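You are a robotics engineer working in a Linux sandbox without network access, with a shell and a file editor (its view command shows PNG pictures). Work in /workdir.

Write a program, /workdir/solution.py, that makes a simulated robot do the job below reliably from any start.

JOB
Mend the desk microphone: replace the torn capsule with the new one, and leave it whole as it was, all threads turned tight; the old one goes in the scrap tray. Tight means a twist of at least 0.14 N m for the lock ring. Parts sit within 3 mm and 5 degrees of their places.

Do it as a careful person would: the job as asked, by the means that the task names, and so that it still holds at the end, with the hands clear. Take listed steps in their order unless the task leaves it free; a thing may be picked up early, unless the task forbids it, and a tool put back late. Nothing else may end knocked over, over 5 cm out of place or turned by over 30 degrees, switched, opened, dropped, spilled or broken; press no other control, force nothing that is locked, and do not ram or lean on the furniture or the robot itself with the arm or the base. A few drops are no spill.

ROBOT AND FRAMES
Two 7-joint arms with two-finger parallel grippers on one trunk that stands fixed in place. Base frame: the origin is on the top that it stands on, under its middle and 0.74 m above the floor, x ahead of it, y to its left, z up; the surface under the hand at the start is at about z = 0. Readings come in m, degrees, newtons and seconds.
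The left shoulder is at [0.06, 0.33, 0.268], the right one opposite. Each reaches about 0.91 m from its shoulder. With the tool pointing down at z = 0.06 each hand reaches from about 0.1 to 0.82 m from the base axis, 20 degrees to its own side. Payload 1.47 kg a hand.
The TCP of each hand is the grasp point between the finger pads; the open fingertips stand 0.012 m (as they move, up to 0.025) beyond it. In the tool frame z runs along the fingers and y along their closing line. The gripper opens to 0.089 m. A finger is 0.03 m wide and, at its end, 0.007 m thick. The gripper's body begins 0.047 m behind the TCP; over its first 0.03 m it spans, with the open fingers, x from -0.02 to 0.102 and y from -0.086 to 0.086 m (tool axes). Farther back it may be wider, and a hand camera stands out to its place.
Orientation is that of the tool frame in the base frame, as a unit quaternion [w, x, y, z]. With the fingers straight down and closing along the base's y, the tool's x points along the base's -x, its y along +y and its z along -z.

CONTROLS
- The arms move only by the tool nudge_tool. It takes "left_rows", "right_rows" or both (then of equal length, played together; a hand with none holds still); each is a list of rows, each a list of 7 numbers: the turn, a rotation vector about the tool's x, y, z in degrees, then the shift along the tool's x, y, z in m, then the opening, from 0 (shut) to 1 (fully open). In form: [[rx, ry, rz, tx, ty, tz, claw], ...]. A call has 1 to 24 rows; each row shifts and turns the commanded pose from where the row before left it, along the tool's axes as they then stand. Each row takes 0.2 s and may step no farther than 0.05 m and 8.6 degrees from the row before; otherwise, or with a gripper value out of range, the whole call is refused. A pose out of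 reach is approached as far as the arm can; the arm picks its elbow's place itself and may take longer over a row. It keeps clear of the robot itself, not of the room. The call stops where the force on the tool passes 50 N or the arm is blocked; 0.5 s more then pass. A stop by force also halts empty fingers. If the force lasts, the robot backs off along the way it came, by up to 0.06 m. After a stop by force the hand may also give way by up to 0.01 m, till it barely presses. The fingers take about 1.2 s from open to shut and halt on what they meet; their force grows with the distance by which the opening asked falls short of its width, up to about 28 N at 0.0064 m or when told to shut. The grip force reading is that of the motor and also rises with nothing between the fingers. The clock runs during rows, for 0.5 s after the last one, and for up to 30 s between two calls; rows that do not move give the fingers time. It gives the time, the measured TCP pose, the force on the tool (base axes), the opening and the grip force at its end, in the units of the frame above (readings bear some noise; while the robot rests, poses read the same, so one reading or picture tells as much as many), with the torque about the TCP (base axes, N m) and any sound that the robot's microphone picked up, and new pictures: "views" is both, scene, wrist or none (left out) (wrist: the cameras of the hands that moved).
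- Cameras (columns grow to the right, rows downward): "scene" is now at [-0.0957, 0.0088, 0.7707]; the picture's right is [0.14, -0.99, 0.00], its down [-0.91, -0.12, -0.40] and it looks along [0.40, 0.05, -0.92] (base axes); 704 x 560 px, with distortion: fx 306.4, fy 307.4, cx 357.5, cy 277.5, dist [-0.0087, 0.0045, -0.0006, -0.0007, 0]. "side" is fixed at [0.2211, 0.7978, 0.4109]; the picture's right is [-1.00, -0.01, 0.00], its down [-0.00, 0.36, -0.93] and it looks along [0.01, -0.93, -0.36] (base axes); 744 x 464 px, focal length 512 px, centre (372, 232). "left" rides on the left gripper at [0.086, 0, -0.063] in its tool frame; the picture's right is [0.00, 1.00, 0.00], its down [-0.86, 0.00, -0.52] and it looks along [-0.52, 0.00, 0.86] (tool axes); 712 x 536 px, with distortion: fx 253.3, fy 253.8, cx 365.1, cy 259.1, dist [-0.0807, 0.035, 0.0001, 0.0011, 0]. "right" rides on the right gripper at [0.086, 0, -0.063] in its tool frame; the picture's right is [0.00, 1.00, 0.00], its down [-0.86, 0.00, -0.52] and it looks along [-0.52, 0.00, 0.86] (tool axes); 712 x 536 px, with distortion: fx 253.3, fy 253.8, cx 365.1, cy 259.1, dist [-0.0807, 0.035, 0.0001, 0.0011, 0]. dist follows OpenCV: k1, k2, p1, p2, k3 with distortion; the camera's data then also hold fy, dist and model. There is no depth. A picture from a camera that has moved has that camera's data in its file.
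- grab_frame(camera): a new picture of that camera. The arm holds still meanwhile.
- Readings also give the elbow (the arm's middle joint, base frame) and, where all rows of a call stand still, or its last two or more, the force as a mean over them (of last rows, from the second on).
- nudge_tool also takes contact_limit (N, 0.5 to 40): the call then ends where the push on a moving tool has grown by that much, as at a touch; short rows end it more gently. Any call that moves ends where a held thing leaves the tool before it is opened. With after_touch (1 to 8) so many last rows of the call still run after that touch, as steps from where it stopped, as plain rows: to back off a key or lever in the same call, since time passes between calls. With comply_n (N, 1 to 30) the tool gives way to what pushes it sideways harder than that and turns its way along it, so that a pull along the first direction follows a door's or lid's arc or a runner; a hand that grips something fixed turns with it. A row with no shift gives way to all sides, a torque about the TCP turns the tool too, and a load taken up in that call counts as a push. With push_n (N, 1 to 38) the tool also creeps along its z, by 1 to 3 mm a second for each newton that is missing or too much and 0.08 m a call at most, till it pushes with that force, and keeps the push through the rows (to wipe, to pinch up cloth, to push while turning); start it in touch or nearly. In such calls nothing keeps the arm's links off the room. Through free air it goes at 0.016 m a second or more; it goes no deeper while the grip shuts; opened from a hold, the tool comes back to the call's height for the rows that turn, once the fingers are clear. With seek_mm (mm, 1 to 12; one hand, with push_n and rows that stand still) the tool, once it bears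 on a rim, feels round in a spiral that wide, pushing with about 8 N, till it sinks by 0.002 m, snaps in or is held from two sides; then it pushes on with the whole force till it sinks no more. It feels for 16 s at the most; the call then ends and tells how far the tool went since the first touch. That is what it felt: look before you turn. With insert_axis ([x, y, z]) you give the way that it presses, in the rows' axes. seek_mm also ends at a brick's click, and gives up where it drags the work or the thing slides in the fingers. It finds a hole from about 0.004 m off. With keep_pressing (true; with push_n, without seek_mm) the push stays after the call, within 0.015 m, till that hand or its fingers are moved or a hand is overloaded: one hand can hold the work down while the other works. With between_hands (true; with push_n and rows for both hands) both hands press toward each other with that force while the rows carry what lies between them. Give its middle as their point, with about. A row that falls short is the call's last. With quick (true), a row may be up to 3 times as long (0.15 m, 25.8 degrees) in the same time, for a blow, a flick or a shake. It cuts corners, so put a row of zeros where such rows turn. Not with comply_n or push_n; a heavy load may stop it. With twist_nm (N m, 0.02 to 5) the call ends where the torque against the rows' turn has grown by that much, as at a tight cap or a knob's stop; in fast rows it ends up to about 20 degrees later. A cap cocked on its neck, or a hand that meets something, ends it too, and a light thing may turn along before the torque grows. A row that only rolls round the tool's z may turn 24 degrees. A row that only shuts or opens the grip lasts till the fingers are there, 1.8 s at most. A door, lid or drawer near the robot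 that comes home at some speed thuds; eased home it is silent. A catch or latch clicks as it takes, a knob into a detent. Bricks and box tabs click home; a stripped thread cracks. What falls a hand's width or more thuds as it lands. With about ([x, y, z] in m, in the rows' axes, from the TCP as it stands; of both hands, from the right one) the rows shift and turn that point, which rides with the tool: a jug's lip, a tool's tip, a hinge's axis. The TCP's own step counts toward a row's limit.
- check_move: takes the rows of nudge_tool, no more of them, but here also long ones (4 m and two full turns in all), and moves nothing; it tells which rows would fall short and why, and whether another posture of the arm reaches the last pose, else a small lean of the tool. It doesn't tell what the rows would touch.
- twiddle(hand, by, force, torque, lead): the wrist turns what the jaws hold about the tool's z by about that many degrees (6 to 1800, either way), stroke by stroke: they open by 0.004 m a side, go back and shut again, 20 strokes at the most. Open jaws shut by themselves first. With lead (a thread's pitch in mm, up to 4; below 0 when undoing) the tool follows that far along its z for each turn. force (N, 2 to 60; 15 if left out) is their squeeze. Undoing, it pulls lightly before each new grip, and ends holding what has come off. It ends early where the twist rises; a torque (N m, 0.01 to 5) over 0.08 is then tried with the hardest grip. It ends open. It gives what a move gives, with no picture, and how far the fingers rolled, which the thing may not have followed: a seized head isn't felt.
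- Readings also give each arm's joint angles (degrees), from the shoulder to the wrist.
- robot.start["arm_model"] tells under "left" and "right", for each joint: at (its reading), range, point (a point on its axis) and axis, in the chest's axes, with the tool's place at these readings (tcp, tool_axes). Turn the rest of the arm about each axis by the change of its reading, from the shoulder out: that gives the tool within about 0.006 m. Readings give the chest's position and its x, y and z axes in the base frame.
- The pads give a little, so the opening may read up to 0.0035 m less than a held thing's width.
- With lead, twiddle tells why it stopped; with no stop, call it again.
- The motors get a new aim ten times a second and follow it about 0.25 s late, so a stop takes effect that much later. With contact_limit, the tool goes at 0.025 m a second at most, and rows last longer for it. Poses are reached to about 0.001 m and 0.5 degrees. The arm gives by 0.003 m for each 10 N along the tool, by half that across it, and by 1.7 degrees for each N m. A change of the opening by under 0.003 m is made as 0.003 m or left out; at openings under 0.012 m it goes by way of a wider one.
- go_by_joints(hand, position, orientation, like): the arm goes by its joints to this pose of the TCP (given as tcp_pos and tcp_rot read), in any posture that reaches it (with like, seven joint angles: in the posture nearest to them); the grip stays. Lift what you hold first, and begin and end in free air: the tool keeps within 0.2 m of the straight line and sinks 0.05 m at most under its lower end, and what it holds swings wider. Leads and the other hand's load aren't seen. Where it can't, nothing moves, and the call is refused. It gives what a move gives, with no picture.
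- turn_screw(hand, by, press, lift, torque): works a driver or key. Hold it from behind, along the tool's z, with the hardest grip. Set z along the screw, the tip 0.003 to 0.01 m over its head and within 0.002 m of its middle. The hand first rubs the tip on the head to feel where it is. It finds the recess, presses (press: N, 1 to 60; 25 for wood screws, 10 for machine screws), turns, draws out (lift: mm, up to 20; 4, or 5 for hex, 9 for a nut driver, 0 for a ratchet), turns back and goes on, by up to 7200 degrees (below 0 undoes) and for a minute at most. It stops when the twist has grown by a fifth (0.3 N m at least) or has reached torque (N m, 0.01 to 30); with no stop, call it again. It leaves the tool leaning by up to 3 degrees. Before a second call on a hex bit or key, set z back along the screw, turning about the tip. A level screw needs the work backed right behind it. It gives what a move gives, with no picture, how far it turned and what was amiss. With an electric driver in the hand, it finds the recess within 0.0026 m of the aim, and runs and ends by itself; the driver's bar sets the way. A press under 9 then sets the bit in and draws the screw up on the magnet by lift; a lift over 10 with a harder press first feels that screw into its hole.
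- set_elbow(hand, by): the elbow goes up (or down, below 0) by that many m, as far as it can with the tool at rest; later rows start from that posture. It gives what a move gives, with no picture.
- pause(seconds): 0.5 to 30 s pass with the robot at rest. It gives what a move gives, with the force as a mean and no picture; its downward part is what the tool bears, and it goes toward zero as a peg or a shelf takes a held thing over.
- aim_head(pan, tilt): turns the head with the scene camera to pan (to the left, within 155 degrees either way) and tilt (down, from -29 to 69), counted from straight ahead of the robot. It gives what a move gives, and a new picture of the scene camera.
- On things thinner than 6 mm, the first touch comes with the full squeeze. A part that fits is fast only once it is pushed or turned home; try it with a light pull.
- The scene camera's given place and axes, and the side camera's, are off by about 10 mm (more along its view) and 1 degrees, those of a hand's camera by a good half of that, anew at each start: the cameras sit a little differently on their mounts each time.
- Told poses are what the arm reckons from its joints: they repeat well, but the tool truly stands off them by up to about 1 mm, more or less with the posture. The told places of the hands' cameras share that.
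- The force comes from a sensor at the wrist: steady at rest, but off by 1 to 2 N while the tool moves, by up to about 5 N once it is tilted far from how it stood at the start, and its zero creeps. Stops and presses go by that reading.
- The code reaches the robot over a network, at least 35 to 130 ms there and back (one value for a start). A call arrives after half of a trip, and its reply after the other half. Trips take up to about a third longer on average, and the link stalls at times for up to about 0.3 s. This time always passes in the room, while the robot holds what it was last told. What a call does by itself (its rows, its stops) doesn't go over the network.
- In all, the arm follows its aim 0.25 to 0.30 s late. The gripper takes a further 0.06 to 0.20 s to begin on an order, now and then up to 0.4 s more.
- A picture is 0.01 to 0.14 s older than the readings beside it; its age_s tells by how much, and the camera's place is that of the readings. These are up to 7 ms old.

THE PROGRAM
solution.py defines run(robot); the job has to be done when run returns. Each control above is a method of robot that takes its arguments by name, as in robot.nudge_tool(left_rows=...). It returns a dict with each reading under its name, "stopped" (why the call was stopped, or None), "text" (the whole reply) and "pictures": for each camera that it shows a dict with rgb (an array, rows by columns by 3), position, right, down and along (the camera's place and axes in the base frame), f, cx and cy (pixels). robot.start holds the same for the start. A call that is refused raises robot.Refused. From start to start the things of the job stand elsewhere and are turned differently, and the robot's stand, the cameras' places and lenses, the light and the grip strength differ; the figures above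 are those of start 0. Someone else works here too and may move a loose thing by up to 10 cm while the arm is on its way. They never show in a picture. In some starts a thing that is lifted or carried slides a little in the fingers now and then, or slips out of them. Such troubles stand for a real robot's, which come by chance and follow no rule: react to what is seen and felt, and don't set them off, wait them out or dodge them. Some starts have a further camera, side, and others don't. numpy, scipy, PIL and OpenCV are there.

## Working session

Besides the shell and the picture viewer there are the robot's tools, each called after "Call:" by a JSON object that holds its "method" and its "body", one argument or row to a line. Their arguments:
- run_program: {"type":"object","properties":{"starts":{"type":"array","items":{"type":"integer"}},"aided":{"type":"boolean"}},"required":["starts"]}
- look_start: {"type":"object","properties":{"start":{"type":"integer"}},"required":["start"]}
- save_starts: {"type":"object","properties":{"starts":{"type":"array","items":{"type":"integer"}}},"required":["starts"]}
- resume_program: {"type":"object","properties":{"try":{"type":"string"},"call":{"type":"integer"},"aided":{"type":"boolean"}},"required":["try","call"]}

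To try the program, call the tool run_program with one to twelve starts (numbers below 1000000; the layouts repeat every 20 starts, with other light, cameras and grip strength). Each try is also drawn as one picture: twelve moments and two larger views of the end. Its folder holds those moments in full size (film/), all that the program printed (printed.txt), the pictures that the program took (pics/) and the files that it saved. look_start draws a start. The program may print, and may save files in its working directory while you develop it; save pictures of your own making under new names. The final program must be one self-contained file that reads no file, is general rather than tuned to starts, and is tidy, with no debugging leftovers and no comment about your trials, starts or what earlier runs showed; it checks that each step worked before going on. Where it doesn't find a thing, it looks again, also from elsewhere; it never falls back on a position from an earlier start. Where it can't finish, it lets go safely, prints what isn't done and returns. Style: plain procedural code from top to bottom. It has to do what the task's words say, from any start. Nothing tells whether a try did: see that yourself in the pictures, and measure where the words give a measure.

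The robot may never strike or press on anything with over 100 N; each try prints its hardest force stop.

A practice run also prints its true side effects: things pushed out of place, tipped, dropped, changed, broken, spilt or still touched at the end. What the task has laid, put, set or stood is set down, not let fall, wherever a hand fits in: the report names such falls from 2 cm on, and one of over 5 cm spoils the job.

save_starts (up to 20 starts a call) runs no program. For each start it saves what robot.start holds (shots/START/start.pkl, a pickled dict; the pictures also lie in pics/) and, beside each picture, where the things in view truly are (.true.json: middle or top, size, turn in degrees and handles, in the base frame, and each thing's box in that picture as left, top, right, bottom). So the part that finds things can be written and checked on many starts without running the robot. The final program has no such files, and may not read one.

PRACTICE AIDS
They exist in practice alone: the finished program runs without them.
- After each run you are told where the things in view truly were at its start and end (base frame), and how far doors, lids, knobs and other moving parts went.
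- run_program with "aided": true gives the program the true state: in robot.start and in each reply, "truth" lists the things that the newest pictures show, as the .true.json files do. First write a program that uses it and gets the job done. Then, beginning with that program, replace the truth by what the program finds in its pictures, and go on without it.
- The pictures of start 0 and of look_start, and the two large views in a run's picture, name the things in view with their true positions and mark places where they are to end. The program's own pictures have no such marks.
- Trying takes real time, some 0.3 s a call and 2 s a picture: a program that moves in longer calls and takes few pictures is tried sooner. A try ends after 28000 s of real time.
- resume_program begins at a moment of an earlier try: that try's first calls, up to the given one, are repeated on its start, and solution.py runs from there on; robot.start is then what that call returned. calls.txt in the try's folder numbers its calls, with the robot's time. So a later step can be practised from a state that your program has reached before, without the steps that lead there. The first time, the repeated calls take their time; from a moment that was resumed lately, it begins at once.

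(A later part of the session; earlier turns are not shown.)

```bash
cd /workdir && sed -n 420,850p main.py
```

```text
    turn = Rotation.from_euler('z', thing['yaw'] or 0, degrees=True).as_matrix()
    shift = thing['pos']
    if thing.get('lying'):
        turn = turn @ [[0, 0, 1], [1, 0, 0], [0, 1, 0]]
        shift = shift + turn @ [0, upright_width(name) / 2, -PARTS[name]['waist']]
    return [(look, points @ turn.T + shift) for look, points in SHAPES[name]]


def hand_solids():
    """The fingers and the body of the hand at work, and what it holds."""
    p, R = pose()
    gap = reading('opening') / 2 - 0.005
    parts = [box((-0.02, 0.02), (side * gap, side * (gap + 0.03)), (-0.04, 0.027)) for side in (-1, 1)]
    parts.append(box((-0.03, 0.03), (-0.1, 0.1), (-0.045, -0.015)))
    if bot['held']:
        parts.append(cylinder(PARTS[bot['held']['name']]['width'] / 2, 0, bot['held']['anchor'][2] + 0.002))
    return [p + part @ R.T for part in parts]


def robot_solids():
    """The mast and the arms' columns."""
    mast = [cylinder(0.045, 0, 0.05), box((-0.04, 0.035), (-0.022, 0.022), (0, 0.19))]
    return mast + [shoulder(hand) + cylinder(0.055, 0, 0.27) for hand in SIDE]


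def upper_arm_solids():
    joints = [chain(hand, np.array(bot['reply'][hand + '_joint angles']))[0] for hand in SIDE]
    return [np.vstack([points[i] + cylinder(0.06, -0.04, 0.04) for i in (1, 3)]) for points in joints]


def project(view, points):
    seen = (points - view['position']) @ view['axes'].T
    return seen[..., :2] / np.maximum(seen[..., 2:], 0.01) * view['f'] + view['centre']


def sample(image, pixels):
    pixels = np.atleast_3d(pixels.T).T.astype(np.float32)
    return cv2.remap(image, pixels[..., 0], pixels[..., 1], cv2.INTER_LINEAR).squeeze()


def outline(view, points):
    return cv2.convexHull(project(view, points).astype(np.float32))[:, 0]


def hide(shown, view, point_sets):
    """A copy of the map of what is in plain view, with these solids blanked."""
    shown = shown.copy()
    for points in point_sets:
        cv2.fillConvexPoly(shown, outline(view, points).round().astype(np.int32), 0)
    return shown


def table_grid(centre, reach, cell):
    x, y = (np.arange(middle - half, middle + half, cell) for middle, half in zip(centre, np.broadcast_to(reach, 2)))
    return np.stack(np.meshgrid(x, y, [0.0], indexing='ij'), axis=-1)[:, :, 0]


def ramp(value, low, high):
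    return np.clip((value - low) / (high - low), 0, 1)


def likenesses(rgb, table):
    """How much each pixel looks like each material. Colour ratios to the table's cancel shadows and casts."""
    tone = np.log(rgb + 8) - np.log(table + 8)
    light, red, yellow = tone.mean(axis=2), tone[..., 0] - tone[..., 1], tone[..., 1] - tone[..., 2]
    window = np.ones((9, 9), np.uint8)
    texture = cv2.morphologyEx(light, cv2.MORPH_CLOSE, window) - cv2.morphologyEx(light, cv2.MORPH_OPEN, window)
    pale = ramp(yellow, 0, -0.14)
    return dict(dark=ramp(rgb.sum(axis=2) / table.sum(), 1.3, 0) * ramp(red, 0.5, 0.25),
                pale=pale * ramp(light, -1.0, -0.5),
                mesh=np.sqrt(ramp(texture, 0.1, 0.6) * ramp(yellow, 0.08, -0.12)),
                red=ramp(red, 0.2, 0.7) * ramp(yellow, 0.35, 0.15),
                orange=ramp(red, 0.15, 0.6) * ramp(yellow, 0.05, 0.3),
                gold=ramp(yellow, 0.08, 0.6) * ramp(red, 0.6, 0.4),
                olive=ramp(light, -0.1, -0.9) * ramp(yellow, -0.12, 0.03) * ramp(red, 0.6, 0.3))


def remount(view, mount):
    """The view with its camera turned and shifted on its mount."""
    return dict(view, position=view['position'] + mount[3:] @ view['axes'],
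                axes=Rotation.from_rotvec(mount[:3]).as_matrix() @ view['axes'])


def take_view(camera):
    """A picture free of distortion: its camera, what is in plain view, and the likeness maps."""
    picture = bot['robot'].grab_frame(camera=camera)['pictures'][camera]
    view = dict(position=np.array(picture['position']), f=np.array([picture['f'], picture.get('fy', picture['f'])]),
                axes=np.array([picture[axis] for axis in ('right', 'down', 'along')]),
                centre=np.array([picture['cx'], picture['cy']]))
    view = remount(view, bot['mounts'].get(camera, np.zeros(6)))
    lens = np.vstack([np.c_[np.diag(view['f']), view['centre']], UP])
    rgb = cv2.undistort(picture['rgb'].astype(np.float32), lens, np.array(picture.get('dist', np.zeros(5))))
    shown = np.pad(np.ones(np.subtract(rgb.shape[:2], 8), np.float32), 4)
    view['shown'] = hide(shown, view, robot_solids() + (hand_solids() if camera in SIDE else upper_arm_solids()))
    rgb = cv2.GaussianBlur(rgb, (0, 0), 0.7)
    below = at_height(pose()[0], 0) if camera in SIDE else np.array([0.22, 0, 0])
    pixels = project(view, table_grid(below, 0.15, 0.006)).reshape(-1, 2)
    bare = sample(others_hidden(view, None), pixels) > 0.9
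    view.update(likenesses(rgb, np.median(sample(rgb, pixels)[bare], axis=0)))
    return view


def others_hidden(view, name):
    known = [solids(known, thing) for known, thing in things.items()
             if known != name and not thing.get('lost') and (name, known) != (TORN, TRAY)]
    return hide(view['shown'], view, [points for parts in known for _, points in parts])


def contrast(view, name, thing, band):
    """How much more a thing's outlines have its looks just inside them than just outside: sum and mean."""
    total = length = whole = 0
    in_front = []
    for look, points in solids(name, thing):
        corners = outline(view, points)
        sides = np.roll(corners, -1, axis=0) - corners
        lengths = np.linalg.norm(sides, axis=1) + 1e-6
        normals = sides[:, ::-1] * [1, -1] / lengths[:, None]
        if look:
            ends = np.cumsum(lengths)
            along = (np.arange(120) + 0.5) * ends[-1] / 120
            side = np.searchsorted(ends, along)
            on = corners[side] + sides[side] * (1 - (ends[side] - along) / lengths[side])[:, None]
            weight = np.full(120, ends[-1] / 120)
            for front_normals, front_offsets in in_front:
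                weight *= ramp((on @ front_normals.T - front_offsets).max(axis=1), 0, band)
            across = on + np.array([-1, -0.5, 0.5, 1])[:, None, None] * band * normals[side]
            whole += weight.sum()
            weight *= sample(view['shown'], across).min(axis=0)
            total += weight @ (np.array([0.5, 0.5, -0.5, -0.5]) @ sample(view[look], across))
            length += weight.sum()
        in_front.append((normals, (normals * corners).sum(axis=1)))
    return total, total / max(length, 0.6 * whole)


def refine(view, name, thing, step, finest, directions=((1, 0, 0), (0, 1, 0))):
    """Shift and turn a thing, by ever smaller steps, until its outlines lie on the edges in the picture."""
    radius = np.abs(SHAPES[name][-1][1][:, :2]).max() + 0.005
    pixel = np.linalg.norm(thing['pos'] - view['position']) / view['f'][0]
    changes = [(sign * np.array(direction), 0) for direction in directions for sign in (-1, 1)]
    changes += [(0, np.degrees(sign / radius)) for sign in (-1, 1) if not is_round(name, thing)]
    while step > finest * pixel:
        band = max(1.5, 2 * step / pixel)
        best = contrast(view, name, thing, band)[0]
        for _ in range(10):
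            before = thing
            for shift, turn in changes:
                tried = dict(thing, pos=thing['pos'] + step * shift, yaw=thing['yaw'] + step * turn)
                score = contrast(view, name, tried, band)[0]
                if score > best:
                    thing, best = tried, score
            if thing is before:
                break
        step /= 2
    return thing


def is_round(name, thing):
    return name in (MIC, RING, GRILLE, SCREEN) and not thing.get('lying')


def first_guesses(view, name, lying, centre, reach):
    """Poses at the few places where the picture, seen from above, has a patch like a thing's top; and its size."""
    plain = dict(pos=np.zeros(3), yaw=0, lying=lying)
    look, points = max((solid for solid in solids(name, plain) if solid[0]), key=lambda solid: solid[1][:, 2].max())
    middle, radius = points.mean(axis=0), np.ptp(points[:, :2], axis=0).mean() / 2
    cell = max(0.002, radius / 10)
    grid = table_grid(centre, reach + radius, cell)
    above = sample(view[look] * view['shown'], project(view, grid + middle[2] * UP))
    patch = cv2.GaussianBlur(above, (0, 0), 0.6 * radius / cell) - 0.7 * cv2.GaussianBlur(above, (0, 0), radius / cell)
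    patch[np.any(np.abs(grid - WORK_MIDDLE)[..., :2] > WORK_REACH, axis=2)] = -1
    guesses = []
    for _ in range(4):
        place = grid[np.unravel_index(patch.argmax(), patch.shape)]
        patch[np.linalg.norm(grid - place, axis=2) < 1.2 * radius] = -1
        guesses += [dict(pos=place - middle[0] * heading(yaw) - middle[1] * heading(yaw + 90), yaw=yaw, lying=lying)
                    for yaw in range(0, 360, 360 if is_round(name, plain) else 30)]
    return guesses, radius


def best_fit(view, name, lying, centre, reach):
    """The pose, standing or lying, in which a thing fits the picture best, and its contrast there."""
    guesses, radius = first_guesses(view, name, lying, centre, reach)
    pixel = np.linalg.norm(guesses[0]['pos'] - view['position']) / view['f'][0]

    def score(thing, band=max(2.0, 0.1 * radius / pixel)):
        return contrast(view, name, thing, band)

    guesses.sort(key=lambda guess: -score(guess, 0.5 * radius / pixel)[0])
    best = max((refine(view, name, guess, 0.25 * radius, 0.4) for guess in guesses[:8]), key=score)
    best = refine(view, name, best, 0.5 * pixel, 0.05)
    return best, score(best)


def find(view, name, centre=WORK_MIDDLE, reach=WORK_REACH):
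    """Where a thing is within reach of a place, or None if the picture does not show it clearly."""
    view = dict(view, shown=others_hidden(view, name))
    fits = [best_fit(view, name, lying, centre, reach) for lying in (False, True)[:1 + (name in PARTS)]]
    thing, (_, clearness) = max(fits, key=lambda fit: abs(fit[1][0]) * fit[1][1] * (0.5 if name == GRILLE and fit[0]['lying'] else 1))
    return dict(thing, score=clearness) if clearness > CLEAR_ENOUGH[name] else None


def measure(name):
    """Find a thing anew with the hand camera. Of yaws that look alike it keeps the nearest to its last."""
    before = things[name]
    thing = find(take_view(bot['hand']), name, before['pos'], 0.12)
    if thing is None:
        raise lost(name, 'the %s is not to be seen' % name)
    if is_round(name, thing):
        thing['yaw'] = before['yaw']
    elif not thing['lying']:
        thing['yaw'] += 180 * round((before['yaw'] - thing['yaw']) / 180)
    things[name] = thing


def measure_blade():
    """Find how the contact blade is turned; by the capsule that sits on it, if there is one."""
    name = stack[0] if stack else BLADE
    view = take_view(bot['hand'])
    seat = at_height(things[MIC]['pos'], PARTS[NEW]['seat'])
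    fits = [refine(view, name, dict(pos=seat, yaw=yaw, lying=False), 0.001, 0.05) for yaw in range(0, 180, 15)]
    things[MIC]['yaw'] = max(fits, key=lambda fit: contrast(view, name, fit, 1.5))['yaw']


def sight_base():
    """A view of the microphone's base, and where that is in the camera's axes; its size tells how far."""
    view = take_view(bot['hand'])
    base = find(view, MIC, things[MIC]['pos'], 0.12)
    if base is None:
        raise lost(MIC, 'the microphone is not to be seen')
    ray = (base['pos'] - view['position']) / np.linalg.norm(base['pos'] - view['position'])
    fits = [refine(view, MIC, dict(base, pos=base['pos'] + farther * ray), 0.002, 0.2)
            for farther in np.arange(-0.04, 0.041, 0.004)]
    base = max(fits, key=lambda fit: contrast(view, MIC, fit, 1.5)[1])
    base = refine(view, MIC, base, 0.0005, 0.02, [(1, 0, 0), (0, 1, 0), 3 * ray])
    return view, view['axes'] @ (base['pos'] - view['position'])


def misfit(unknown, sightings):
    """How far a mount and a place of the microphone are from explaining the sightings, in likely errors."""
    errors = [unknown[:6] / [0.01, 0.01, 0.01, 0.004, 0.004, 0.01]]
    for view, seen in sightings:
        view = remount(view, unknown[:6])
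        due = view['axes'] @ (at_height(unknown[6:], 0) - view['position'])
        errors.append(np.r_[(seen[:2] * due[2] / seen[2] - due[:2]) / 0.0004, (seen[2] - due[2]) / 0.003])
    return np.concatenate(errors)


def calibrate():
    """Find how the hand camera sits on its mount, by looking at the microphone from three sides and two heights."""
    hand, sightings = bot['hand'], []
    middle = yaws_for(hand, things[MIC]['pos'])[0]
    for turn, height in ((-120, HIGH), (-120, HOVER), (0, HOVER), (0, HIGH), (120, HIGH), (120, HOVER)):
        fly_over(things[MIC]['pos'], height, [middle + turn + more for more in (0, -25, 25, -50, 50)])
        view, seen = sight_base()
        shift = at_height(view['position'] + seen @ view['axes'] - things[MIC]['pos'], 0)
        head_error = not bot['mounts'] and not sightings and np.linalg.norm(shift) < 0.05
        if not sightings:
            for thing in things.values() if head_error else [things[MIC]]:
                thing['pos'] = thing['pos'] + shift
        sightings.append((view, seen))
    solved = least_squares(misfit, np.r_[np.zeros(6), things[MIC]['pos'][:2]], x_scale=0.01, args=(sightings,))
    if np.abs(solved.fun[6:]).max() > 3:
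        raise Trouble('the views of the microphone do not agree')
    bot['mounts'][hand] = solved.x[:6]
    things[MIC]['pos'] = at_height(solved.x[6:], 0)


def views_from_the_head():
    for hand in (other(bot['hand']), bot['hand']):
        rest(hand)
    bot['working'] = None
    for pan in (0, 35, -35):
        act('aim_head', pan=pan, tilt=66)
        yield take_view('scene')


def views_from_the_hand(place):
    for turn in (0, 120, -120):
        with suppress(Trouble):
            middle = yaws_for(bot['hand'], place)[0]
            fly_over(place, HIGH, [middle + turn + more for more in (0, -25, 25)])
            yield take_view(bot['hand'])


def views_of_the_table(near):
    """Ever more views of the table: round a place, from the head, and from both hands elsewhere."""
    if near is not None:
        yield from views_from_the_hand(near)
    yield from views_from_the_head()
    for hand in (other(bot['hand']), bot['hand']):
        take_over(hand)
        yield from views_from_the_hand(np.array([0.25, 0.1 * SIDE[hand], 0]))


def survey(_):
    """Find all that is on the table, the large things first."""
    for view in views_of_the_table(None):
        for name in (LEAFLET, MIC, TRAY, NEW):
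            thing = things.get(name) or find(view, name)
            if thing:
                things[name] = thing
        if len(things) == 4:
            break
    for name in (MIC, TRAY, NEW):
        if name not in things:
            raise Trouble('the %s is nowhere to be seen' % name)
    things[MIC]['yaw'] = None


def search(name):
    """Look for a lost thing until a close look bears a find out. A part that is nowhere is on the microphone."""
    before = things[name]
    for view in views_of_the_table(before['pos']):
        thing = find(view, name)
        if thing:
            things[name] = dict(thing, yaw=None) if name == MIC else thing
            try:
                use(bot['hand'])
                return look_at(name)
            except Trouble:
                things[name] = before
    if name not in PARTS or np.linalg.norm(before['pos'] - things[MIC]['pos']) > 0.03:
        raise Trouble('the %s is nowhere to be seen' % name)
    del things[name]
    stack.append(name)


# ---------------------------------------------------------------- taking and putting down

def fly_over(pos, height=HOVER, yaws=None):
    """Take the hand at work to where its camera has a good view of a place on the table."""
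    hand = bot['hand']
    outward = heading(bearing(pos - shoulder(hand)))
    views = ((at_height(pos + aside * outward, height), tool(yaw))
             for aside in (0, -0.06, 0.06, -0.12, 0.12) for yaw in yaws or yaws_for(hand, pos))
    view = easiest(views, lambda view: ease(hand, *view, height), enough=0.012)
    if view is None:
        raise Trouble('the %s hand finds no place to look from' % hand)
    travel(*view)


def look_at(name):
    fly_over(things[name]['pos'])
    measure(name)


def has_moved(before, now):
    turn = ((now['yaw'] or 0) - (before['yaw'] or 0) + 180) % 360 - 180
    return np.linalg.norm(now['pos'] - before['pos']) > 0.015 or abs(turn) > 20 or now['lying'] != before['lying']


def upright_width(name):
    """What the fingers meet when they hold a part as it is fitted."""
    return CAPSULE_THICKNESS if name in CAPSULES else PARTS[name]['width']


def wide_enough(width):
    return max(width, PARTS[NEW]['width']) + 0.02


def grip(name, thing, turn, lean=0):
    """How a hand, turned so far from a part on the table and leaning so, holds it: pose and width."""
    part, pos, crosswise = PARTS[name], thing['pos'], turn % 180 == 90
    if thing['lying']:
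        width = part['height'] if crosswise else part['width']
        low = 0.0015 if lean else max(0.002, part['width'] / 2 - 0.014)
        pos = pos + crosswise * (part['height'] / 2 - part['waist']) * heading(thing['yaw'])
    else:
        width = part['width'] if crosswise else upright_width(name)
        low = part['hold'] - fingertip(width)
    R = tool(thing['yaw'] + turn, lean)
    return at_height(pos, low) - R @ [0.015 * np.sign(lean), 0, fingertip(width)], R, width


def ways_to_hold(hand, name, thing, purpose):
    """The turns and leans in which a part can be taken: to fit it, to stand it up, or just to shift it."""
    if purpose == 'stand up':
        return [(0, LEAN_TO_TAKE)] if thing['lying'] else []
    if thing['lying'] and purpose == 'fit':
        return []
    turns = [yaw - thing['yaw'] for yaw in yaws_for(hand, thing['pos'])]
    if thing['lying'] or name in CAPSULES:
        sides = (0, 180) if purpose == 'fit' else (0, 180, 90, 270)
        turns = sorted(sides, key=lambda turn: turn % 180 - np.cos(np.radians(turn - turns[0])))
    return [(turn, lean) for lean in ((0,) if purpose == 'fit' else (0, -25, 25)) for turn in turns]


def rate_grip(hand, name, p, R, width):
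    return ease(hand, p, R, HOVER, but=name, opening=wide_enough(width))


def best_way(hand, name, thing, purpose):
    """The easiest turn and lean in which a hand takes a part for this purpose, and how easy that is."""
    def rate(way):
        return rate_grip(hand, name, *grip(name, thing, *way))

    way = easiest(ways_to_hold(hand, name, thing, purpose), rate)
    return way, rate(way) if way else -1


def close_on(name, width):
    """Shut the fingers; tells whether they have met something of this width."""
    if abs(jaws(0) - width) < 0.003:
        return True
    jaws(wide_enough(width))
    return False


def note_held(name, anchor, width, lying=False, lean=0, twist=0):
    """Keep what is needed to put the part down: the point of it that will meet the table, and its turn."""
    p, R = pose()
    bot['held'] = dict(name=name, anchor=R.T @ (anchor - p), width=width, lying=lying, lean=lean, twist=twist)


def take_from_table(name, purpose):
    """Take a part by the easiest of its grips, after a close look that shows it still there."""
    hand, part, before = bot['hand'], PARTS[name], things[name]
    way = best_way(hand, name, before, purpose)[0]
    if way is None:
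        raise Trouble('the %s hand cannot get at the %s' % (hand, name))
    yaw, lean = before['yaw'] + way[0], way[1]
    jaws(wide_enough(grip(name, before, *way)[2]))
    top = part['width'] if before['lying'] else part['height']
    close_view = (at_height(before['pos'], top + 0.065), tool(yaw))
    if ease(hand, *close_view, HOVER, opening=reading('opening')) > 0.004:
        travel(*close_view)
        measure(name)
    else:
        look_at(name)
    thing = things[name]
    if has_moved(before, thing):
```

```bash
cd /workdir && sed -n 850,1270p main.py
```

```text
    if has_moved(before, thing):
        raise Trouble('the %s is not where it was' % name)
    p, R, width = grip(name, thing, *way)
    if lean or np.linalg.norm((p - pose()[0])[:2]) > 0.02:
        travel(p + 0.07 * UP, R)
    move(p + min(0.03, top) * UP, R)
    if move(p, R, contact_limit=4) and pose()[0][2] > p[2] + 0.003:
        raise lost(name, 'the fingers met something over the %s' % name)
    if not close_on(name, width):
        raise lost(name, 'the fingers did not close on the %s' % name)
    if purpose == 'stand up':
        foot = at_height(thing['pos'], upright_width(name) / 2) - part['waist'] * heading(thing['yaw'])
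        note_held(name, foot, width, lean=LEAN_TO_STAND, twist=90)
    else:
        note_held(name, thing['pos'], width, thing['lying'], lean, -way[0])
    del things[name]
    move(p + 0.05 * UP)


def put_down(p, R, lying, yaw):
    """Lower the held part until it bears at about this pose, let go and draw the hand up."""
    held = bot['held']
    travel(p + 0.06 * UP, R)
    move(p + 0.02 * UP, R)
    for limit in (2, 4):
        if move(p - 0.012 * UP, R, step=0.01, contact_limit=limit) and pose()[0][2] < p[2] + 0.003:
            break
    bot['held'] = None
    things[held['name']] = dict(pos=at_height(p + R @ held['anchor'], 0), yaw=yaw, lying=lying)
    jaws(held['width'] + 0.024)
    rise(PARTS[held['name']]['height'] + 0.065)


def set_aside(taker, purpose):
    """Put the held part on a bare place of the table from which the hand named can go on with it."""
    hand, held = bot['hand'], bot['held']

    def placing(spot, yaw):
        R = tool(yaw, held['lean'])
        return spot - R @ held['anchor'], R, dict(pos=spot, yaw=yaw + held['twist'], lying=held['lying'])

    def rate(option):
        rating = rate_grip(hand, held['name'], *option[:2], held['width'])
        return min(rating, best_way(taker, held['name'], option[2], purpose)[1]) if rating > 0.004 else rating - 1

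    spots = bare_spots(hand, at_height(pose()[0], 0))
    option = easiest((placing(spot, yaw) for spot in spots[:80] for yaw in yaws_for(hand, spot, 50)[:5]), rate)
    if option is None:
        raise Trouble('no room for the %s' % held['name'])
    put_down(*option[:2], held['lying'], option[2]['yaw'])


def set_aside_for_fitting():
    if bot['held']['lying']:
        set_aside(bot['hand'], 'stand up')
    else:
        set_aside(bot['fitter'], 'fit')


def make_ready(name):
    """See to it that a part stands where the fitting hand can take it from above."""
    for _ in range(4):
        if best_way(bot['fitter'], name, things[name], 'fit')[1] > 0.006:
            return
        plans = [(hand, purpose) for purpose in ('stand up', 'shift') for hand in (bot['hand'], other(bot['hand']))]
        plan = easiest(plans, lambda plan: best_way(plan[0], name, things[name], plan[1])[1], enough=0.01)
        if plan is None:
            break
        use(plan[0])
        take_from_table(name, plan[1])
        set_aside_for_fitting()
        look_at(name)
    raise Trouble('the %s cannot be brought to the hand' % name)


# ---------------------------------------------------------------- work on the microphone

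def rate_at_microphone(hand, name, yaw):
    p = at_height(things[MIC]['pos'], PARTS[name]['seat'] + PARTS[name]['hold'])
    return rate_grip(hand, MIC, p, tool(yaw), upright_width(name))


def free_turn(hand):
    """The first and the last yaw of the longest stroke that a hand can make around the microphone."""
    middle = yaws_for(hand, things[MIC]['pos'])[0]
    best = run = []
    for yaw in middle + np.arange(-150, 151, 10):
        run = run + [yaw] if rate_at_microphone(hand, RING, yaw) > 0.001 else []
        best = max(best, run, key=len)
    return (best[0], best[-1]) if best else (middle, middle)


def choose_fitter():
    """Use the hand with the most room around the microphone; the right one if that has enough."""
    def room(hand):
        stroke = np.ptp(free_turn(hand))
        return min(stroke, 200), hand == 'right' if stroke else SIDE[hand] * things[MIC]['pos'][1] > 0

    for _ in range(2):
        bot['fitter'] = max(SIDE, key=room)
        use(bot['fitter'])
        if room(bot['fitter'])[0] >= 25:
            return
    raise Trouble('no hand has room to work on the microphone')


def hover_over_microphone(name):
    """Bring the hand over the microphone, turned as this part needs it, and measure the microphone anew."""
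    hand, before = bot['hand'], things[MIC]
    low, high = free_turn(hand)
    yaw = (low + high) / 2
    if name in CAPSULES and before['yaw'] is not None:
        yaws = sorted((before['yaw'], before['yaw'] + 180), key=lambda option: -np.cos(np.radians(option - yaw)))
        yaw = easiest(yaws, lambda option: rate_at_microphone(hand, name, option))
    if yaw is None or low == high:
        raise Trouble('the %s hand has no room at the microphone' % hand)
    travel(at_height(before['pos'], HOVER), tool(yaw))
    measure(MIC)
    if has_moved(before, things[MIC]):
        things[MIC]['yaw'] = None
        raise Trouble('the microphone is not where it was')
    if name in CAPSULES:
        move(at_height(things[MIC]['pos'], CLOSE), tool(yaw))
        measure_blade()
        turn = (things[MIC]['yaw'] - yaw + 90) % 180 - 90
        if abs(turn) > 15:
            return hover_over_microphone(name)
        yaw += turn
    return tool(yaw)


def reach_for(name):
    """Bring the open fingers around a part that is on the microphone."""
    part = PARTS[name]
    jaws(wide_enough(part['width']))
    R = hover_over_microphone(name)
    p = at_height(things[MIC]['pos'], part['seat'] + part['hold'])
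    move(at_height(p, CLOSE), R)
    if move(p, R, contact_limit=4) and pose()[0][2] > p[2] + 0.012:
        raise Trouble('the fingers met something over the %s' % name)


def close_on_microphone(name):
    if not close_on(name, upright_width(name)):
        raise Trouble('the fingers did not close on the %s' % name)


def holds_fast():
    """Pull lightly at what is gripped."""
    return bool(nudge([[0, 0, 0, 0, 0, -0.0005]] * 10, contact_limit=2.5))


def grip_ring(yaw):
    """Open the fingers, turn the hand to this yaw around the ring, and grip it again."""
    jaws(wide_enough(PARTS[RING]['width']))
    middle = yaws_for(bot['hand'], things[MIC]['pos'])[0]
    now = middle + (yaw_of(pose()[1]) - middle + 180) % 360 - 180
    if abs(now - yaw) > 1:
        roll(now - yaw)
    move(at_height(things[MIC]['pos'], PARTS[RING]['seat'] + PARTS[RING]['hold'] + THREAD_LENGTH / 2), tool(yaw))
    close_on_microphone(RING)


def unscrew():
    """Undo the ring stroke by stroke. The strokes are cut so that it comes free in the middle of one."""
    low, high = free_turn(bot['hand'])
    whole = 360 * THREAD_LENGTH / PITCH
    count = np.ceil(whole / (high - low) - 0.5) + 0.5
    for _ in range(int(2 * count)):
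        grip_ring(low)
        roll(-whole / count, PITCH)
        if not holds_fast():
            return
    raise Trouble('the lock ring does not come off')


def pull_capsule():
    """Pull with less than the microphone weighs. The grip has brought the blade in line with the hand."""
    things[MIC]['yaw'] = yaw_of(pose()[1])
    if nudge([[0, 0, 0, 0, 0, -0.001]] * 20, contact_limit=21):
        raise Trouble('the capsule does not come off')


def take_off(name):
    """Take a part off the microphone and lift it clear."""
    reach_for(name)
    if name == RING:
        unscrew()
    else:
        close_on_microphone(name)
    if name in CAPSULES:
        pull_capsule()
    note_held(name, pose()[0] - PARTS[name]['hold'] * UP, upright_width(name))
    stack.remove(name)
    if move(at_height(pose()[0], HOVER), contact_limit=10):
        raise Trouble('the %s is caught on the microphone' % name)


def feel_way_in(seated):
    """While the TCP is over this height, feel round for the way down, for as long as that gains depth."""
    for _ in range(4):
        height = pose()[0][2]
        if height < seated + 0.002:
            return
        stay(3, push_n=7, seek_mm=4)
        if pose()[0][2] > height - 0.0015:
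            stay(4, push_n=1, comply_n=1)
            return


def press_home():
    """Push the capsule onto its blade, harder each time, until it snaps in; then try it with a pull."""
    for force in (12, 20, 28, 34, 38):
        if bot['snapped']:
            break
        stay(12, push_n=force, comply_n=2)
    stay(8, push_n=1, comply_n=1)
    if not holds_fast():
        raise Trouble('the new capsule has not gone home')


def put_on(name):
    """Lower the held part onto its seat and let go. It may hang a little lower in the fingers than it was taken."""
    R = hover_over_microphone(name)
    seat = PARTS[name]['seat'] + {RING: THREAD_LENGTH, NEW: 0.002}.get(name, 0)
    p = at_height(things[MIC]['pos'], seat) - R @ bot['held']['anchor']
    bot['snapped'] = False
    move(at_height(p, pose()[0][2] - 0.005), R)
    move(p - 0.008 * UP, R, contact_limit=2)
    feel_way_in(p[2])
    if pose()[0][2] > p[2] + (0.004 if name == NEW else 0.012):
        raise Trouble('the %s does not go onto its seat' % name)
    if name == NEW:
        press_home()
    bot['held'] = None
    stack.append(name)
    jaws(wide_enough(PARTS[name]['width']))


def is_seated(name):
    """Feel with the shut fingertips whether the part's top is at its proper height."""
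    top = PARTS[name]['seat'] + PARTS[name]['height'] + fingertip(0)
    move(at_height(things[MIC]['pos'], top + 0.02))
    jaws(0)
    move(at_height(things[MIC]['pos'], top - 0.006), step=0.003, contact_limit=2)
    return abs(pose()[0][2] - top) < 0.0025


def tighten():
    """Run the ring down its thread, then draw it up in small steps until the twist is right."""
    low, high = free_turn(bot['hand'])
    caught = False
    for _ in range(int(720 * THREAD_LENGTH / PITCH / (high - low)) + 1):
        grip_ring(high)
        if roll(high - low, PITCH, step=12, twist_nm=0.12):
            break
        caught = caught or holds_fast()
        if not caught:
            feel_way_in(0)
    grip_ring(high)
    for _ in range(20):
        roll(2)
        if reading('wrist_torque')[2] >= TIGHT:
            jaws(wide_enough(PARTS[RING]['width']))
            return
    raise Trouble('the lock ring does not get tight')


# ---------------------------------------------------------------- the steps of the job

def prepare(name):
    choose_fitter()
    make_ready(name)


def remove(name):
    if name in stack:
        choose_fitter()
        take_off(name)
    if bot['held'] and name != TORN:
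        set_aside_for_fitting()


def tray_pose(hand, anchor, lean=0):
    """The easiest pose that sets a held part on the tray's floor, as it stood if possible."""
    pos = at_height(things[TRAY]['pos'], TRAY_FLOOR)
    poses = ((pos - tool(yaw, lean + more) @ anchor, tool(yaw, lean + more))
             for more in (0, -20, 20, -35, 35) for yaw in yaws_for(hand, pos))
    return easiest(poses, lambda option: ease(hand, *option, 0.12, but=TRAY, opening=0.04), enough=0.012)


def in_tray(name):
    if name not in things:
        return False
    return bool((np.abs(tool(things[TRAY]['yaw']).T @ (things[name]['pos'] - things[TRAY]['pos']))[:2]
                 < TRAY_SIZE[:2] / 2).all())


def scrap(name):
    """Carry a part to the tray, by way of the table if only the other hand gets there, and see it lie inside."""
    if name in stack:
        remove(name)
    if in_tray(name):
        return
    if not bot['held']:
        takers = [hand for hand in SIDE if tray_pose(hand, [0, 0, PARTS[name]['hold']])]
        taker = easiest(takers + list(SIDE), lambda hand: best_way(hand, name, things[name], 'shift')[1], 0.004)
        use(taker or bot['hand'])
        take_from_table(name, 'shift')
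    hand, held = bot['hand'], bot['held']
    for _ in range(2):
        before = things[TRAY]
        if tray_pose(hand, held['anchor'], held['lean']):
            look_at(TRAY)
        if not has_moved(before, things[TRAY]):
            break
    target = tray_pose(hand, held['anchor'], held['lean'])
    if target is None:
        set_aside(other(hand), 'shift')
        raise Trouble('the tray is out of reach of the %s hand' % hand)
    put_down(*target, held['lying'], yaw_of(target[1]) + held['twist'])
    look_at(TRAY)
    measure(name)
    if not in_tray(name):
        raise Trouble('the %s is not in the tray' % name)


def fit(name):
    """Put a part on the microphone and make sure that it sits as it should."""
    if name == NEW and name in stack:
        take_off(name)
        set_aside_for_fitting()
    if name not in stack:
        make_ready(name)
        choose_fitter()
        take_from_table(name, 'fit')
        put_on(name)
    elif name == RING:
        reach_for(name)
    else:
        hover_over_microphone(name)
    if name == RING:
        tighten()
    elif not is_seated(name):
        take_off(name)
        raise Trouble('the %s did not sit right' % name)
    rise(HOVER)


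STEPS = [(survey, None, 'find the things on the table'),
         (prepare, NEW, 'stand the new capsule up'),
         (remove, RING, 'unscrew the lock ring'),
         (remove, GRILLE, 'take off the grille'),
         (remove, SCREEN, 'take off the pop screen'),
         (remove, TORN, 'pull off the torn capsule'),
         (scrap, TORN, 'put the torn capsule in the scrap tray'),
         (fit, NEW, 'fit the new capsule'),
         (fit, SCREEN, 'put the pop screen back'),
         (fit, GRILLE, 'put the grille back'),
         (fit, RING, 'screw the lock ring tight')]


def draw_back():
    """Lift the hand clear, and put down what it holds."""
    if not bot['held']:
        jaws(float(reading('opening')) + 0.02)
    with suppress(Trouble):
        rise(HOVER)
    if bot['held']:
        set_aside(bot['hand'], 'shift')


def attempt(step, name, words):
    """Do a step; after a trouble, draw back, search for what is lost and try again."""
    for tries in range(7):
        try:
            if tries:
                draw_back()
            if tries > 1:
                rest(bot['hand'])
            for missing in [missing for missing, thing in things.items() if thing.get('lost')]:
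                search(missing)
            step(name)
            return True
        except Trouble as trouble:
            print('Could not %s yet: %s.' % (words, trouble))
    return False


def begin(robot):
    """Read the arms' geometry and take both hands up, out of the head camera's view."""
    start = robot.start
    bot.update(robot=robot, reply=start, arms={}, mounts={}, claw=dict.fromkeys(SIDE, 1.0), working=None, held=None,
               snapped=False, failed=[])
    things.clear()
    stack[:] = [TORN, SCREEN, GRILLE, RING]
    for hand in SIDE:
        arm = bot['arms'][hand] = {key: np.array(value, float) for key, value in start['arm_model'][hand].items()}
        arm['point'] += start['chest position']
        arm['tcp'] += start['chest position']
    for hand in sorted(SIDE, key=lambda hand: -SIDE[hand] * start[hand + '_tcp_pos'][1]):
        bot['hand'] = hand
        rise(0.42)
        swing(READY)


def run(robot):
    begin(robot)
    for number, (step, name, words) in enumerate(STEPS):
        if not attempt(step, name, words):
            print('Not done: %s.' % '; '.join(words for _, _, words in STEPS[number:]))
            break
    else:
        print('The microphone is mended.')
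    attempt(lambda _: (draw_back(), rest(bot['hand'])), None, 'take the hand clear')
```

```bash
cd /workdir && ls runs | tail -30; cat dev/c.sh; cat dev/brief.py; cat dev/mock.py; ls dev my | head -60; nproc; free -g
```

```text
028_start28
028_start29
029_start30
029_start31
029_start32
029_start33
029_start34
029_start35
029_start36
029_start37
029_start38
029_start39
030_start40
030_start41
030_start45
030_start52
031_start42
031_start43
031_start44
031_start46
031_start47
031_start48
031_start49
031_start50
031_start51
031_start53
031_start54
031_start72
032_start50
033_start48
sed -E 's/ +/ /g; s/the force on the tool changed by as much as was asked; the c/force/; s/hover_over_microphone/hom/; s/take_from_table/tft/; s/attempt>//; s/set_aside_for_fitting/saff/; s/><genexpr>//; s/ Tz=-?0\.0[01]?\b//; s/ F=\[-?0\.[0-9], -?0\.[0-9], -?0\.[0-9]\]//' | cut -c1-${1:-170}
import sys, re
for run in sys.argv[1:]:
    print('==', run)
    for l in open(run + '/log.txt'):
        l = re.sub(r' +', ' ', l.rstrip()).replace('the force on the tool changed by as much as was asked; the c', 'force').replace('hover_over_microphone', 'hom').replace('take_from_table', 'tft')
        l = re.sub(r' truth \[.*', '', l) if l.startswith(' SEEN') else l
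        if l.startswith(' SEEN micro') : continue
        if (not l[:1].isdigit() and not l.startswith(' TRUTH')) or re.search('REFUSED|SHORT|seek_mm|heard|is_seated>move contact|put_on>move contact|put_down>move contact', l) or ('STOP' in l and not re.search('holds_fast|twist|contact_limit=(7|11|15|18)', l)):
            print(re.sub(r'attempt>|contact_limit| Tz=\S+| op=\S+', '', l)[:150])
"""Kinematic mock of the robot, to test the planning logic offline."""
import sys, pickle, io, contextlib, numpy as np
sys.path.insert(0, '/workdir'); sys.path.insert(0, '/workdir/dev')
import main as m, layouts, wrap
from scipy.spatial.transform import Rotation as Rot
class Mock:
    class Refused(Exception): pass
    def __init__(s, i):
        s.start = pickle.load(open(f'/workdir/shots/{i}/start.pkl', 'rb')); s.T = layouts.truth(i)
        if m.TRAY not in s.T: s.T[m.TRAY] = dict(name=m.TRAY, centre=[.225, .23, .013], yaw=-90, tilt=0, size=[.12, .09, .025], foot_top_z=[0, .025])
        s.q = {h: np.array(s.start[h + '_joint angles']) for h in m.SIDE}; s.op = {h: .089 for h in m.SIDE}
        s.mic = m.at_height(s.T[m.MIC]['centre'], 0); s.clock = 0; s.held = None; s.angle = 1080; s.fast = False; s.tz = 0; s.heard = ''
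        Z = lambda a: Rot.from_euler('z', a, degrees=True).as_matrix()
        s.obj = {n: [s.mic + [0, 0, m.PARTS[n]['seat']], Z(s.T[m.MIC]['yaw'])] for n in (m.RING, m.GRILLE, m.SCREEN, m.TORN)}
        R = Z(s.T[m.NEW]['yaw']) @ Rot.from_euler('x', 90, degrees=True).as_matrix()
        s.obj[m.NEW] = [np.array(s.T[m.NEW]['centre']) - .019 * R[:, 2], R]
    def pose(s, h): return m.chain(h, s.q[h])[2:]
    def reply(s, stopped=None, pics=False):
        r = dict(stopped=stopped, text=s.heard, clock=s.clock); s.heard = ''
        for h in m.SIDE:
            p, R = s.pose(h); x, y, z, w = Rot.from_matrix(R).as_quat()
            r.update({h + '_tcp_pos': p, h + '_tcp_rot': [w, x, y, z], h + '_contact_force': [0, 0, 0], h + '_wrist_torque': [0, 0, s.tz], h + '_opening': s.op[h], h + '_joint angles': s.q[h]})
        if pics:
            r['pictures'] = {'x': {}}; T = [s.T[n] for n in (m.MIC, m.TRAY, m.LEAFLET)]
            for n, (f, R) in s.obj.items():
                T.append(dict(name=n, centre=f + R[:, 2] * m.PARTS[n]['height'] / 2, yaw=m.bearing(R[:, 0]), tilt=np.degrees(np.arccos(np.clip(R[2, 2], -1, 1))), foot_top_z=[f[2], 0]))
            r['truth'] = T
        return r
    def carry(s, h):
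        if s.held:
            n, f, R0 = s.held; p, R = s.pose(h); s.obj[n] = [p + R @ f, R @ R0]
    def go_by_joints(s, hand, position, orientation, like):
        s.clock += 2; s.q[hand] = np.array(like); s.carry(hand); return s.reply()
    def grab_frame(s, camera): return s.reply(pics=True)
    def aim_head(s, pan, tilt): return s.reply(pics=True)
    def nudge_tool(s, left_rows=None, right_rows=None, contact_limit=None, twist_nm=None, push_n=None, **k):
        h = 'left' if left_rows else 'right'; s.clock += .6
        for row in left_rows or right_rows:
            if np.linalg.norm(row[3:6]) > .05 or np.linalg.norm(row[:3]) > (24 if not any(row[:2]) else 8.6): raise s.Refused('long row')
            s.clock += max(.2, np.linalg.norm(row[3:6]) / .025 if contact_limit else 0)
            p, R = s.pose(h)
            if row[6] == 0 and not s.held and s.op[h] > 0:
                s.clock += 1; s.op[h] = 0
                c = [(np.linalg.norm(f + R0[:, 2] * m.PARTS[n]['height'] / 2 - p - .012 * R[:, 2]), n) for n, (f, R0) in s.obj.items()]
                c = [(-m.PARTS[n]['width'], n) for d, n in c if d < .03]
                if c:
                    n = min(c)[1]; f, R0 = s.obj[n]; s.held = (n, R.T @ (f - p), R.T @ R0)
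                    s.op[h] = .012 if n in (m.NEW, m.TORN) and abs(R0[:, 1] @ R[:, 1]) > .7 else m.PARTS[n]['height'] if abs(R0[:, 2] @ R[:, 1]) > .7 else m.PARTS[n]['width']
            elif row[6] > 0:
                s.held = None; s.op[h] = row[6] * .089; s.tz = 0
            n = s.held and s.held[0]; on = n and np.linalg.norm((s.obj[n][0] - s.mic)[:2]) < .01 and s.obj[n][0][2] < .102
            if on and n == m.NEW and push_n and push_n > 20: s.fast = True; s.heard = 'heard: snap'
            if on and n == m.RING:
                s.angle = max(0, s.angle + row[2]); s.tz = max(0, (s.angle - 1050) * .008)
                if twist_nm and s.tz > twist_nm: s.angle = 1060; return s.reply('twist')
            if on and contact_limit and row[5] < 0 and (n == m.RING and s.angle > 0 or n == m.NEW and s.fast): return s.reply('force')
            p1 = p + R @ row[3:6]; R1 = R @ Rot.from_rotvec(row[:3], degrees=True).as_matrix(); stop = None
            if n and contact_limit and p1[2] < p[2]:
                f, R0 = s.obj[n]; low = f[2] - (m.PARTS[n]['width'] / 2 if n not in (m.NEW, m.TORN) else .006) * (abs(R0[2, 2]) < .5)
                floor = m.PARTS[n]['seat'] + (.003 if n == m.RING else 0) if np.linalg.norm((f - s.mic)[:2]) < .01 else 0
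                if low + p1[2] - p[2] < floor: p1[2] = p[2] + floor - low; stop = 'force'
            if not n and contact_limit and s.op[h] == 0:
                top = max(f[2] + m.PARTS[k]['height'] for k, (f, _) in s.obj.items()) + m.fingertip(0)
                if p1[2] < top: p1[2] = top; stop = 'force'
            q = m.posture(h, p1, R1, s.q[h])
            if q is None: print('MOCK out of reach', p1, s.q[h]); return s.reply('blocked')
            for _ in range(2):
                pts, ax, pn, Rn = m.chain(h, q); e = np.r_[p1 - pn, .2 * Rot.from_matrix(R1 @ Rn.T).as_rotvec()]
                J = np.vstack([np.cross(ax, pn - pts).T, .2 * ax.T]); q = q + np.degrees(J.T @ np.linalg.solve(J @ J.T + 1e-6 * np.eye(6), e))
            s.q[h] = q; s.carry(h)
            if stop: return s.reply(stop)
        return s.reply()
if __name__ == '__main__':
    wrap.SAVE = False; wrap.aided('look_round', 'measure', 'search', 'calibrate', 'measure_blade')
    for i in map(int, sys.argv[1:]):
        print(i, end=' '); wrap.run(Mock(i), f'/tmp/mock{i}.txt')
dev:
__pycache__
base.py
brief.py
c.sh
data.py
kin.py
layouts.py
main_v1.py
mock.py
mont.py
tab.py
vis.py
wrap.py

my:
a.png
b.png
leaf.png
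m.png
m1.png
scenes.png
scenes0.png
scenes1.png
tops.png
2
               total        used        free      shared  buff/cache   available
Mem:               3           0           3           0           0           3
Swap:              0           0           0
```

```bash
cd /workdir && grep -n -E "unscrew|tighten|Could|Not done" runs/031_start51/log.txt | sh dev/c.sh 190 | sed -n 1,75p
```

```text
61:58 [85] r take_off>unscrew>grip_ring>jaws p=[ 0.3616 -0.0167 0.1071] y=-134 op=0.0771 
62:59 [87] r take_off>unscrew>grip_ring>roll p=[ 0.3617 -0.0169 0.1069] y=75 op=0.0771 
63:60 [88] r take_off>unscrew>grip_ring>move p=[ 0.3619 -0.016 0.1082] y=77 op=0.0771 
65:62 [93] r remove>take_off>unscrew>roll p=[ 0.3603 -0.0147 0.109 ] y=-43 F=[-4.7, 2.5, -1.0] Tz=-0.02 op=0.0568 
66:63 [94] r remove>take_off>unscrew>holds_fast contact_limit=2.5 p=[ 0.3603 -0.0147 0.109 ] y=-43 F=[-3.2, 2.3, 0.2] op=0.0568 STOP force 
67:64 [96] r take_off>unscrew>grip_ring>jaws p=[ 0.3624 -0.0155 0.1091] y=-44 op=0.0768 
68:65 [99] r take_off>unscrew>grip_ring>roll p=[ 0.3624 -0.0159 0.1092] y=76 op=0.0768 
69:66 [100] r take_off>unscrew>grip_ring>move p=[ 0.3617 -0.0161 0.1086] y=76 op=0.0768 
71:68 [105] r remove>take_off>unscrew>roll p=[ 0.3606 -0.0146 0.1099] y=-44 F=[-2.0, 3.9, 0.1] Tz=-0.04 op=0.056 
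72:69 [106] r remove>take_off>unscrew>holds_fast contact_limit=2.5 p=[ 0.3606 -0.0146 0.1099] y=-44 F=[-2.7, 1.9, 0.2] Tz=-0.03 op=0.056 STOP force 
73:70 [108] r take_off>unscrew>grip_ring>jaws p=[ 0.3617 -0.0167 0.11 ] y=-44 op=0.0771 
74:71 [111] r take_off>unscrew>grip_ring>roll p=[ 0.3618 -0.0158 0.1101] y=76 op=0.0771 
75:72 [112] r take_off>unscrew>grip_ring>move p=[ 0.3618 -0.0172 0.1084] y=76 op=0.0771 
77:74 [117] r remove>take_off>unscrew>roll p=[ 0.3603 -0.0143 0.1101] y=-43 F=[-4.4, 4.6, 2.0] Tz=-0.02 op=0.0568 
78:75 [118] r remove>take_off>unscrew>holds_fast contact_limit=2.5 p=[ 0.3603 -0.0143 0.1101] y=-43 Tz=0.02 op=0.0568 STOP force 
79:76 [119] r take_off>unscrew>grip_ring>jaws p=[ 0.3602 -0.0143 0.11 ] y=-43 op=0.0768 
80:77 [123] r take_off>unscrew>grip_ring>roll p=[ 0.3603 -0.0144 0.1097] y=76 op=0.0768 
81:78 [124] r take_off>unscrew>grip_ring>move p=[ 0.3624 -0.0164 0.109 ] y=76 op=0.0768 
83:80 [129] r remove>take_off>unscrew>roll p=[ 0.3603 -0.0143 0.1096] y=-43 F=[-2.5, 3.1, 0.0] Tz=-0.03 op=0.0568 
84:81 [130] r remove>take_off>unscrew>holds_fast contact_limit=2.5 p=[ 0.3603 -0.0143 0.1096] y=-43 F=[-2.5, 1.8, 0.0] Tz=0.03 op=0.0568 STOP force 
85:82 [131] r take_off>unscrew>grip_ring>jaws p=[ 0.3618 -0.0163 0.1095] y=-44 op=0.0771 
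86:83 [135] r take_off>unscrew>grip_ring>roll p=[ 0.3615 -0.0165 0.1094] y=76 op=0.0771 
87:84 [135] r take_off>unscrew>grip_ring>move p=[ 0.3623 -0.0167 0.1083] y=76 op=0.0771 
89:86 [140] r remove>take_off>unscrew>roll p=[ 0.3609 -0.0149 0.1096] y=-44 F=[-3.8, 1.8, 0.0] op=0.056 
90:87 [142] r remove>take_off>unscrew>holds_fast contact_limit=2.5 p=[ 0.3614 -0.0152 0.1115] y=-44 op=0.056 STOP force 
91:88 [144] r take_off>unscrew>grip_ring>jaws p=[ 0.3625 -0.0158 0.1116] y=-44 op=0.0771 
92:89 [147] r take_off>unscrew>grip_ring>roll p=[ 0.3623 -0.0154 0.1117] y=76 op=0.0771 
93:90 [148] r take_off>unscrew>grip_ring>move p=[ 0.3621 -0.0171 0.1081] y=76 op=0.0771 
95:92 [153] r remove>take_off>unscrew>roll p=[ 0.3601 -0.0144 0.1097] y=-43 F=[-4.2, 5.2, 0.2] op=0.0568 
96:93 [155] r remove>take_off>unscrew>holds_fast contact_limit=2.5 p=[ 0.3609 -0.0151 0.1108] y=-43 F=[-2.6, 2.2, -0.3] Tz=0.02 op=0.0568 STOP force 
97:94 [156] r take_off>unscrew>grip_ring>jaws p=[ 0.3626 -0.0171 0.1104] y=-44 op=0.0768 
98:95 [159] r take_off>unscrew>grip_ring>roll p=[ 0.3624 -0.0166 0.1103] y=76 op=0.0768 
99:96 [160] r take_off>unscrew>grip_ring>move p=[ 0.3624 -0.0163 0.1093] y=76 op=0.0768 
101:98 [166] r remove>take_off>unscrew>roll p=[ 0.3608 -0.0181 0.1085] y=-44 F=[-1.8, -2.4, -1.6] Tz=-0.34 op=0.0568 
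102:99 [167] r remove>take_off>unscrew>holds_fast contact_limit=2.5 p=[ 0.3608 -0.018 0.1084] y=-44 F=[-3.5, -3.8, 1.2] Tz=-0.12 op=0.0568 STOP force 
103:100 [169] r take_off>unscrew>grip_ring>jaws p=[ 0.3607 -0.0181 0.1084] y=-44 op=0.0768 
104:101 [172] r take_off>unscrew>grip_ring>roll p=[ 0.362 -0.0167 0.1081] y=76 op=0.0771 
105:102 [173] r take_off>unscrew>grip_ring>move p=[ 0.3619 -0.0166 0.1092] y=76 op=0.0771 
107:104 [178] r remove>take_off>unscrew>roll p=[ 0.3671 -0.0174 0.1119] y=-44 F=[7.7, -4.6, 0.2] Tz=-0.08 op=0.0563 
108:105 [179] r remove>take_off>unscrew>holds_fast contact_limit=2.5 p=[ 0.3672 -0.0171 0.1122] y=-44 op=0.0563 STOP force 
109:106 [181] r take_off>unscrew>grip_ring>jaws p=[ 0.3672 -0.017 0.1121] y=-44 op=0.0765 
110:107 [184] r take_off>unscrew>grip_ring>roll p=[ 0.3669 -0.0172 0.1118] y=76 op=0.0765 
111:108 [185] r take_off>unscrew>grip_ring>move p=[ 0.3625 -0.0162 0.1089] y=76 op=0.0765 
113:110 [190] r remove>take_off>unscrew>roll p=[ 0.3647 -0.0145 0.1118] y=-44 F=[3.8, 3.5, -0.4] op=0.0568 
114:111 [191] r remove>take_off>unscrew>holds_fast contact_limit=2.5 p=[ 0.3642 -0.015 0.1123] y=-44 F=[2.6, 2.2, -1.5] op=0.0568 STOP force 
115:Could not unscrew the lock ring yet: the lock ring does not come off.
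123:119 [204] r take_off>unscrew>grip_ring>jaws p=[ 0.3667 -0.0172 0.1075] y=-134 op=0.0771 
124:120 [206] r take_off>unscrew>grip_ring>roll p=[ 0.367 -0.0169 0.1069] y=75 op=0.0771 
125:121 [207] r take_off>unscrew>grip_ring>move p=[ 0.3678 -0.0171 0.1088] y=76 op=0.0771 
127:123 [212] r remove>take_off>unscrew>roll p=[ 0.3659 -0.015 0.1099] y=-44 F=[-4.4, 3.3, 0.1] op=0.0568 
128:124 [214] r remove>take_off>unscrew>holds_fast contact_limit=2.5 p=[ 0.3668 -0.016 0.1101] y=-44 F=[-2.0, 1.1, 0.3] op=0.0568 STOP force 
129:125 [215] r take_off>unscrew>grip_ring>jaws p=[ 0.3678 -0.0169 0.1103] y=-44 op=0.0771 
130:126 [218] r take_off>unscrew>grip_ring>roll p=[ 0.3676 -0.0164 0.1099] y=75 op=0.0771 
131:127 [219] r take_off>unscrew>grip_ring>move p=[ 0.3678 -0.0172 0.1086] y=75 op=0.0771 
133:129 [225] r remove>take_off>unscrew>roll p=[ 0.3661 -0.0148 0.1098] y=-44 F=[-4.4, 3.7, 0.1] op=0.056 
134:130 [226] r remove>take_off>unscrew>holds_fast contact_limit=2.5 p=[ 0.3665 -0.0155 0.1111] y=-44 F=[-2.7, 2.4, 0.0] op=0.056 STOP force 
135:131 [228] r take_off>unscrew>grip_ring>jaws p=[ 0.368 -0.0167 0.1112] y=-44 op=0.0771 
136:132 [231] r take_off>unscrew>grip_ring>roll p=[ 0.3677 -0.0169 0.1108] y=75 op=0.0771 
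137:133 [232] r take_off>unscrew>grip_ring>move p=[ 0.368 -0.017 0.1087] y=76 op=0.0771 
139:135 [237] r remove>take_off>unscrew>roll p=[ 0.3661 -0.0152 0.1102] y=-44 F=[-3.0, 3.8, -0.1] op=0.0563 
140:136 [238] r remove>take_off>unscrew>holds_fast contact_limit=2.5 p=[ 0.3676 -0.0161 0.1105] y=-44 op=0.056 STOP force 
141:137 [240] r take_off>unscrew>grip_ring>jaws p=[ 0.3678 -0.0164 0.1104] y=-44 op=0.0765 
142:138 [243] r take_off>unscrew>grip_ring>roll p=[ 0.3673 -0.0164 0.1105] y=75 op=0.0765 
143:139 [244] r take_off>unscrew>grip_ring>move p=[ 0.3675 -0.0166 0.1086] y=76 op=0.0765 
145:141 [249] r remove>take_off>unscrew>roll p=[ 0.3661 -0.0149 0.1097] y=-44 F=[-4.8, 3.3, 0.3] op=0.0568 
146:142 [251] r remove>take_off>unscrew>holds_fast contact_limit=2.5 p=[ 0.3665 -0.0156 0.111 ] y=-43 F=[-2.8, 2.1, -0.1] op=0.0568 STOP force 
147:143 [252] r take_off>unscrew>grip_ring>jaws p=[ 0.3679 -0.0169 0.1108] y=-44 op=0.0768 
148:144 [255] r take_off>unscrew>grip_ring>roll p=[ 0.3677 -0.0171 0.1105] y=76 op=0.0768 
149:145 [256] r take_off>unscrew>grip_ring>move p=[ 0.3681 -0.017 0.1085] y=76 op=0.0768 
151:147 [261] r remove>take_off>unscrew>roll p=[ 0.3663 -0.0148 0.11 ] y=-44 F=[-4.2, 3.1, -0.2] op=0.0568 
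152:148 [263] r remove>take_off>unscrew>holds_fast contact_limit=2.5 p=[ 0.3668 -0.0153 0.1108] y=-44 F=[-2.6, 2.3, -0.1] Tz=-0.02 op=0.0568 STOP force 
153:149 [264] r take_off>unscrew>grip_ring>jaws p=[ 0.3677 -0.0162 0.1109] y=-44 op=0.0771 
154:150 [267] r take_off>unscrew>grip_ring>roll p=[ 0.3678 -0.0169 0.1102] y=75 op=0.0771 
155:151 [268] r take_off>unscrew>grip_ring>move p=[ 0.3679 -0.0166 0.1092] y=76 op=0.0771 
157:153 [273] r remove>take_off>unscrew>roll p=[ 0.3682 -0.0164 0.1095] y=-45 Tz=-0.66 op=0.0568 
```

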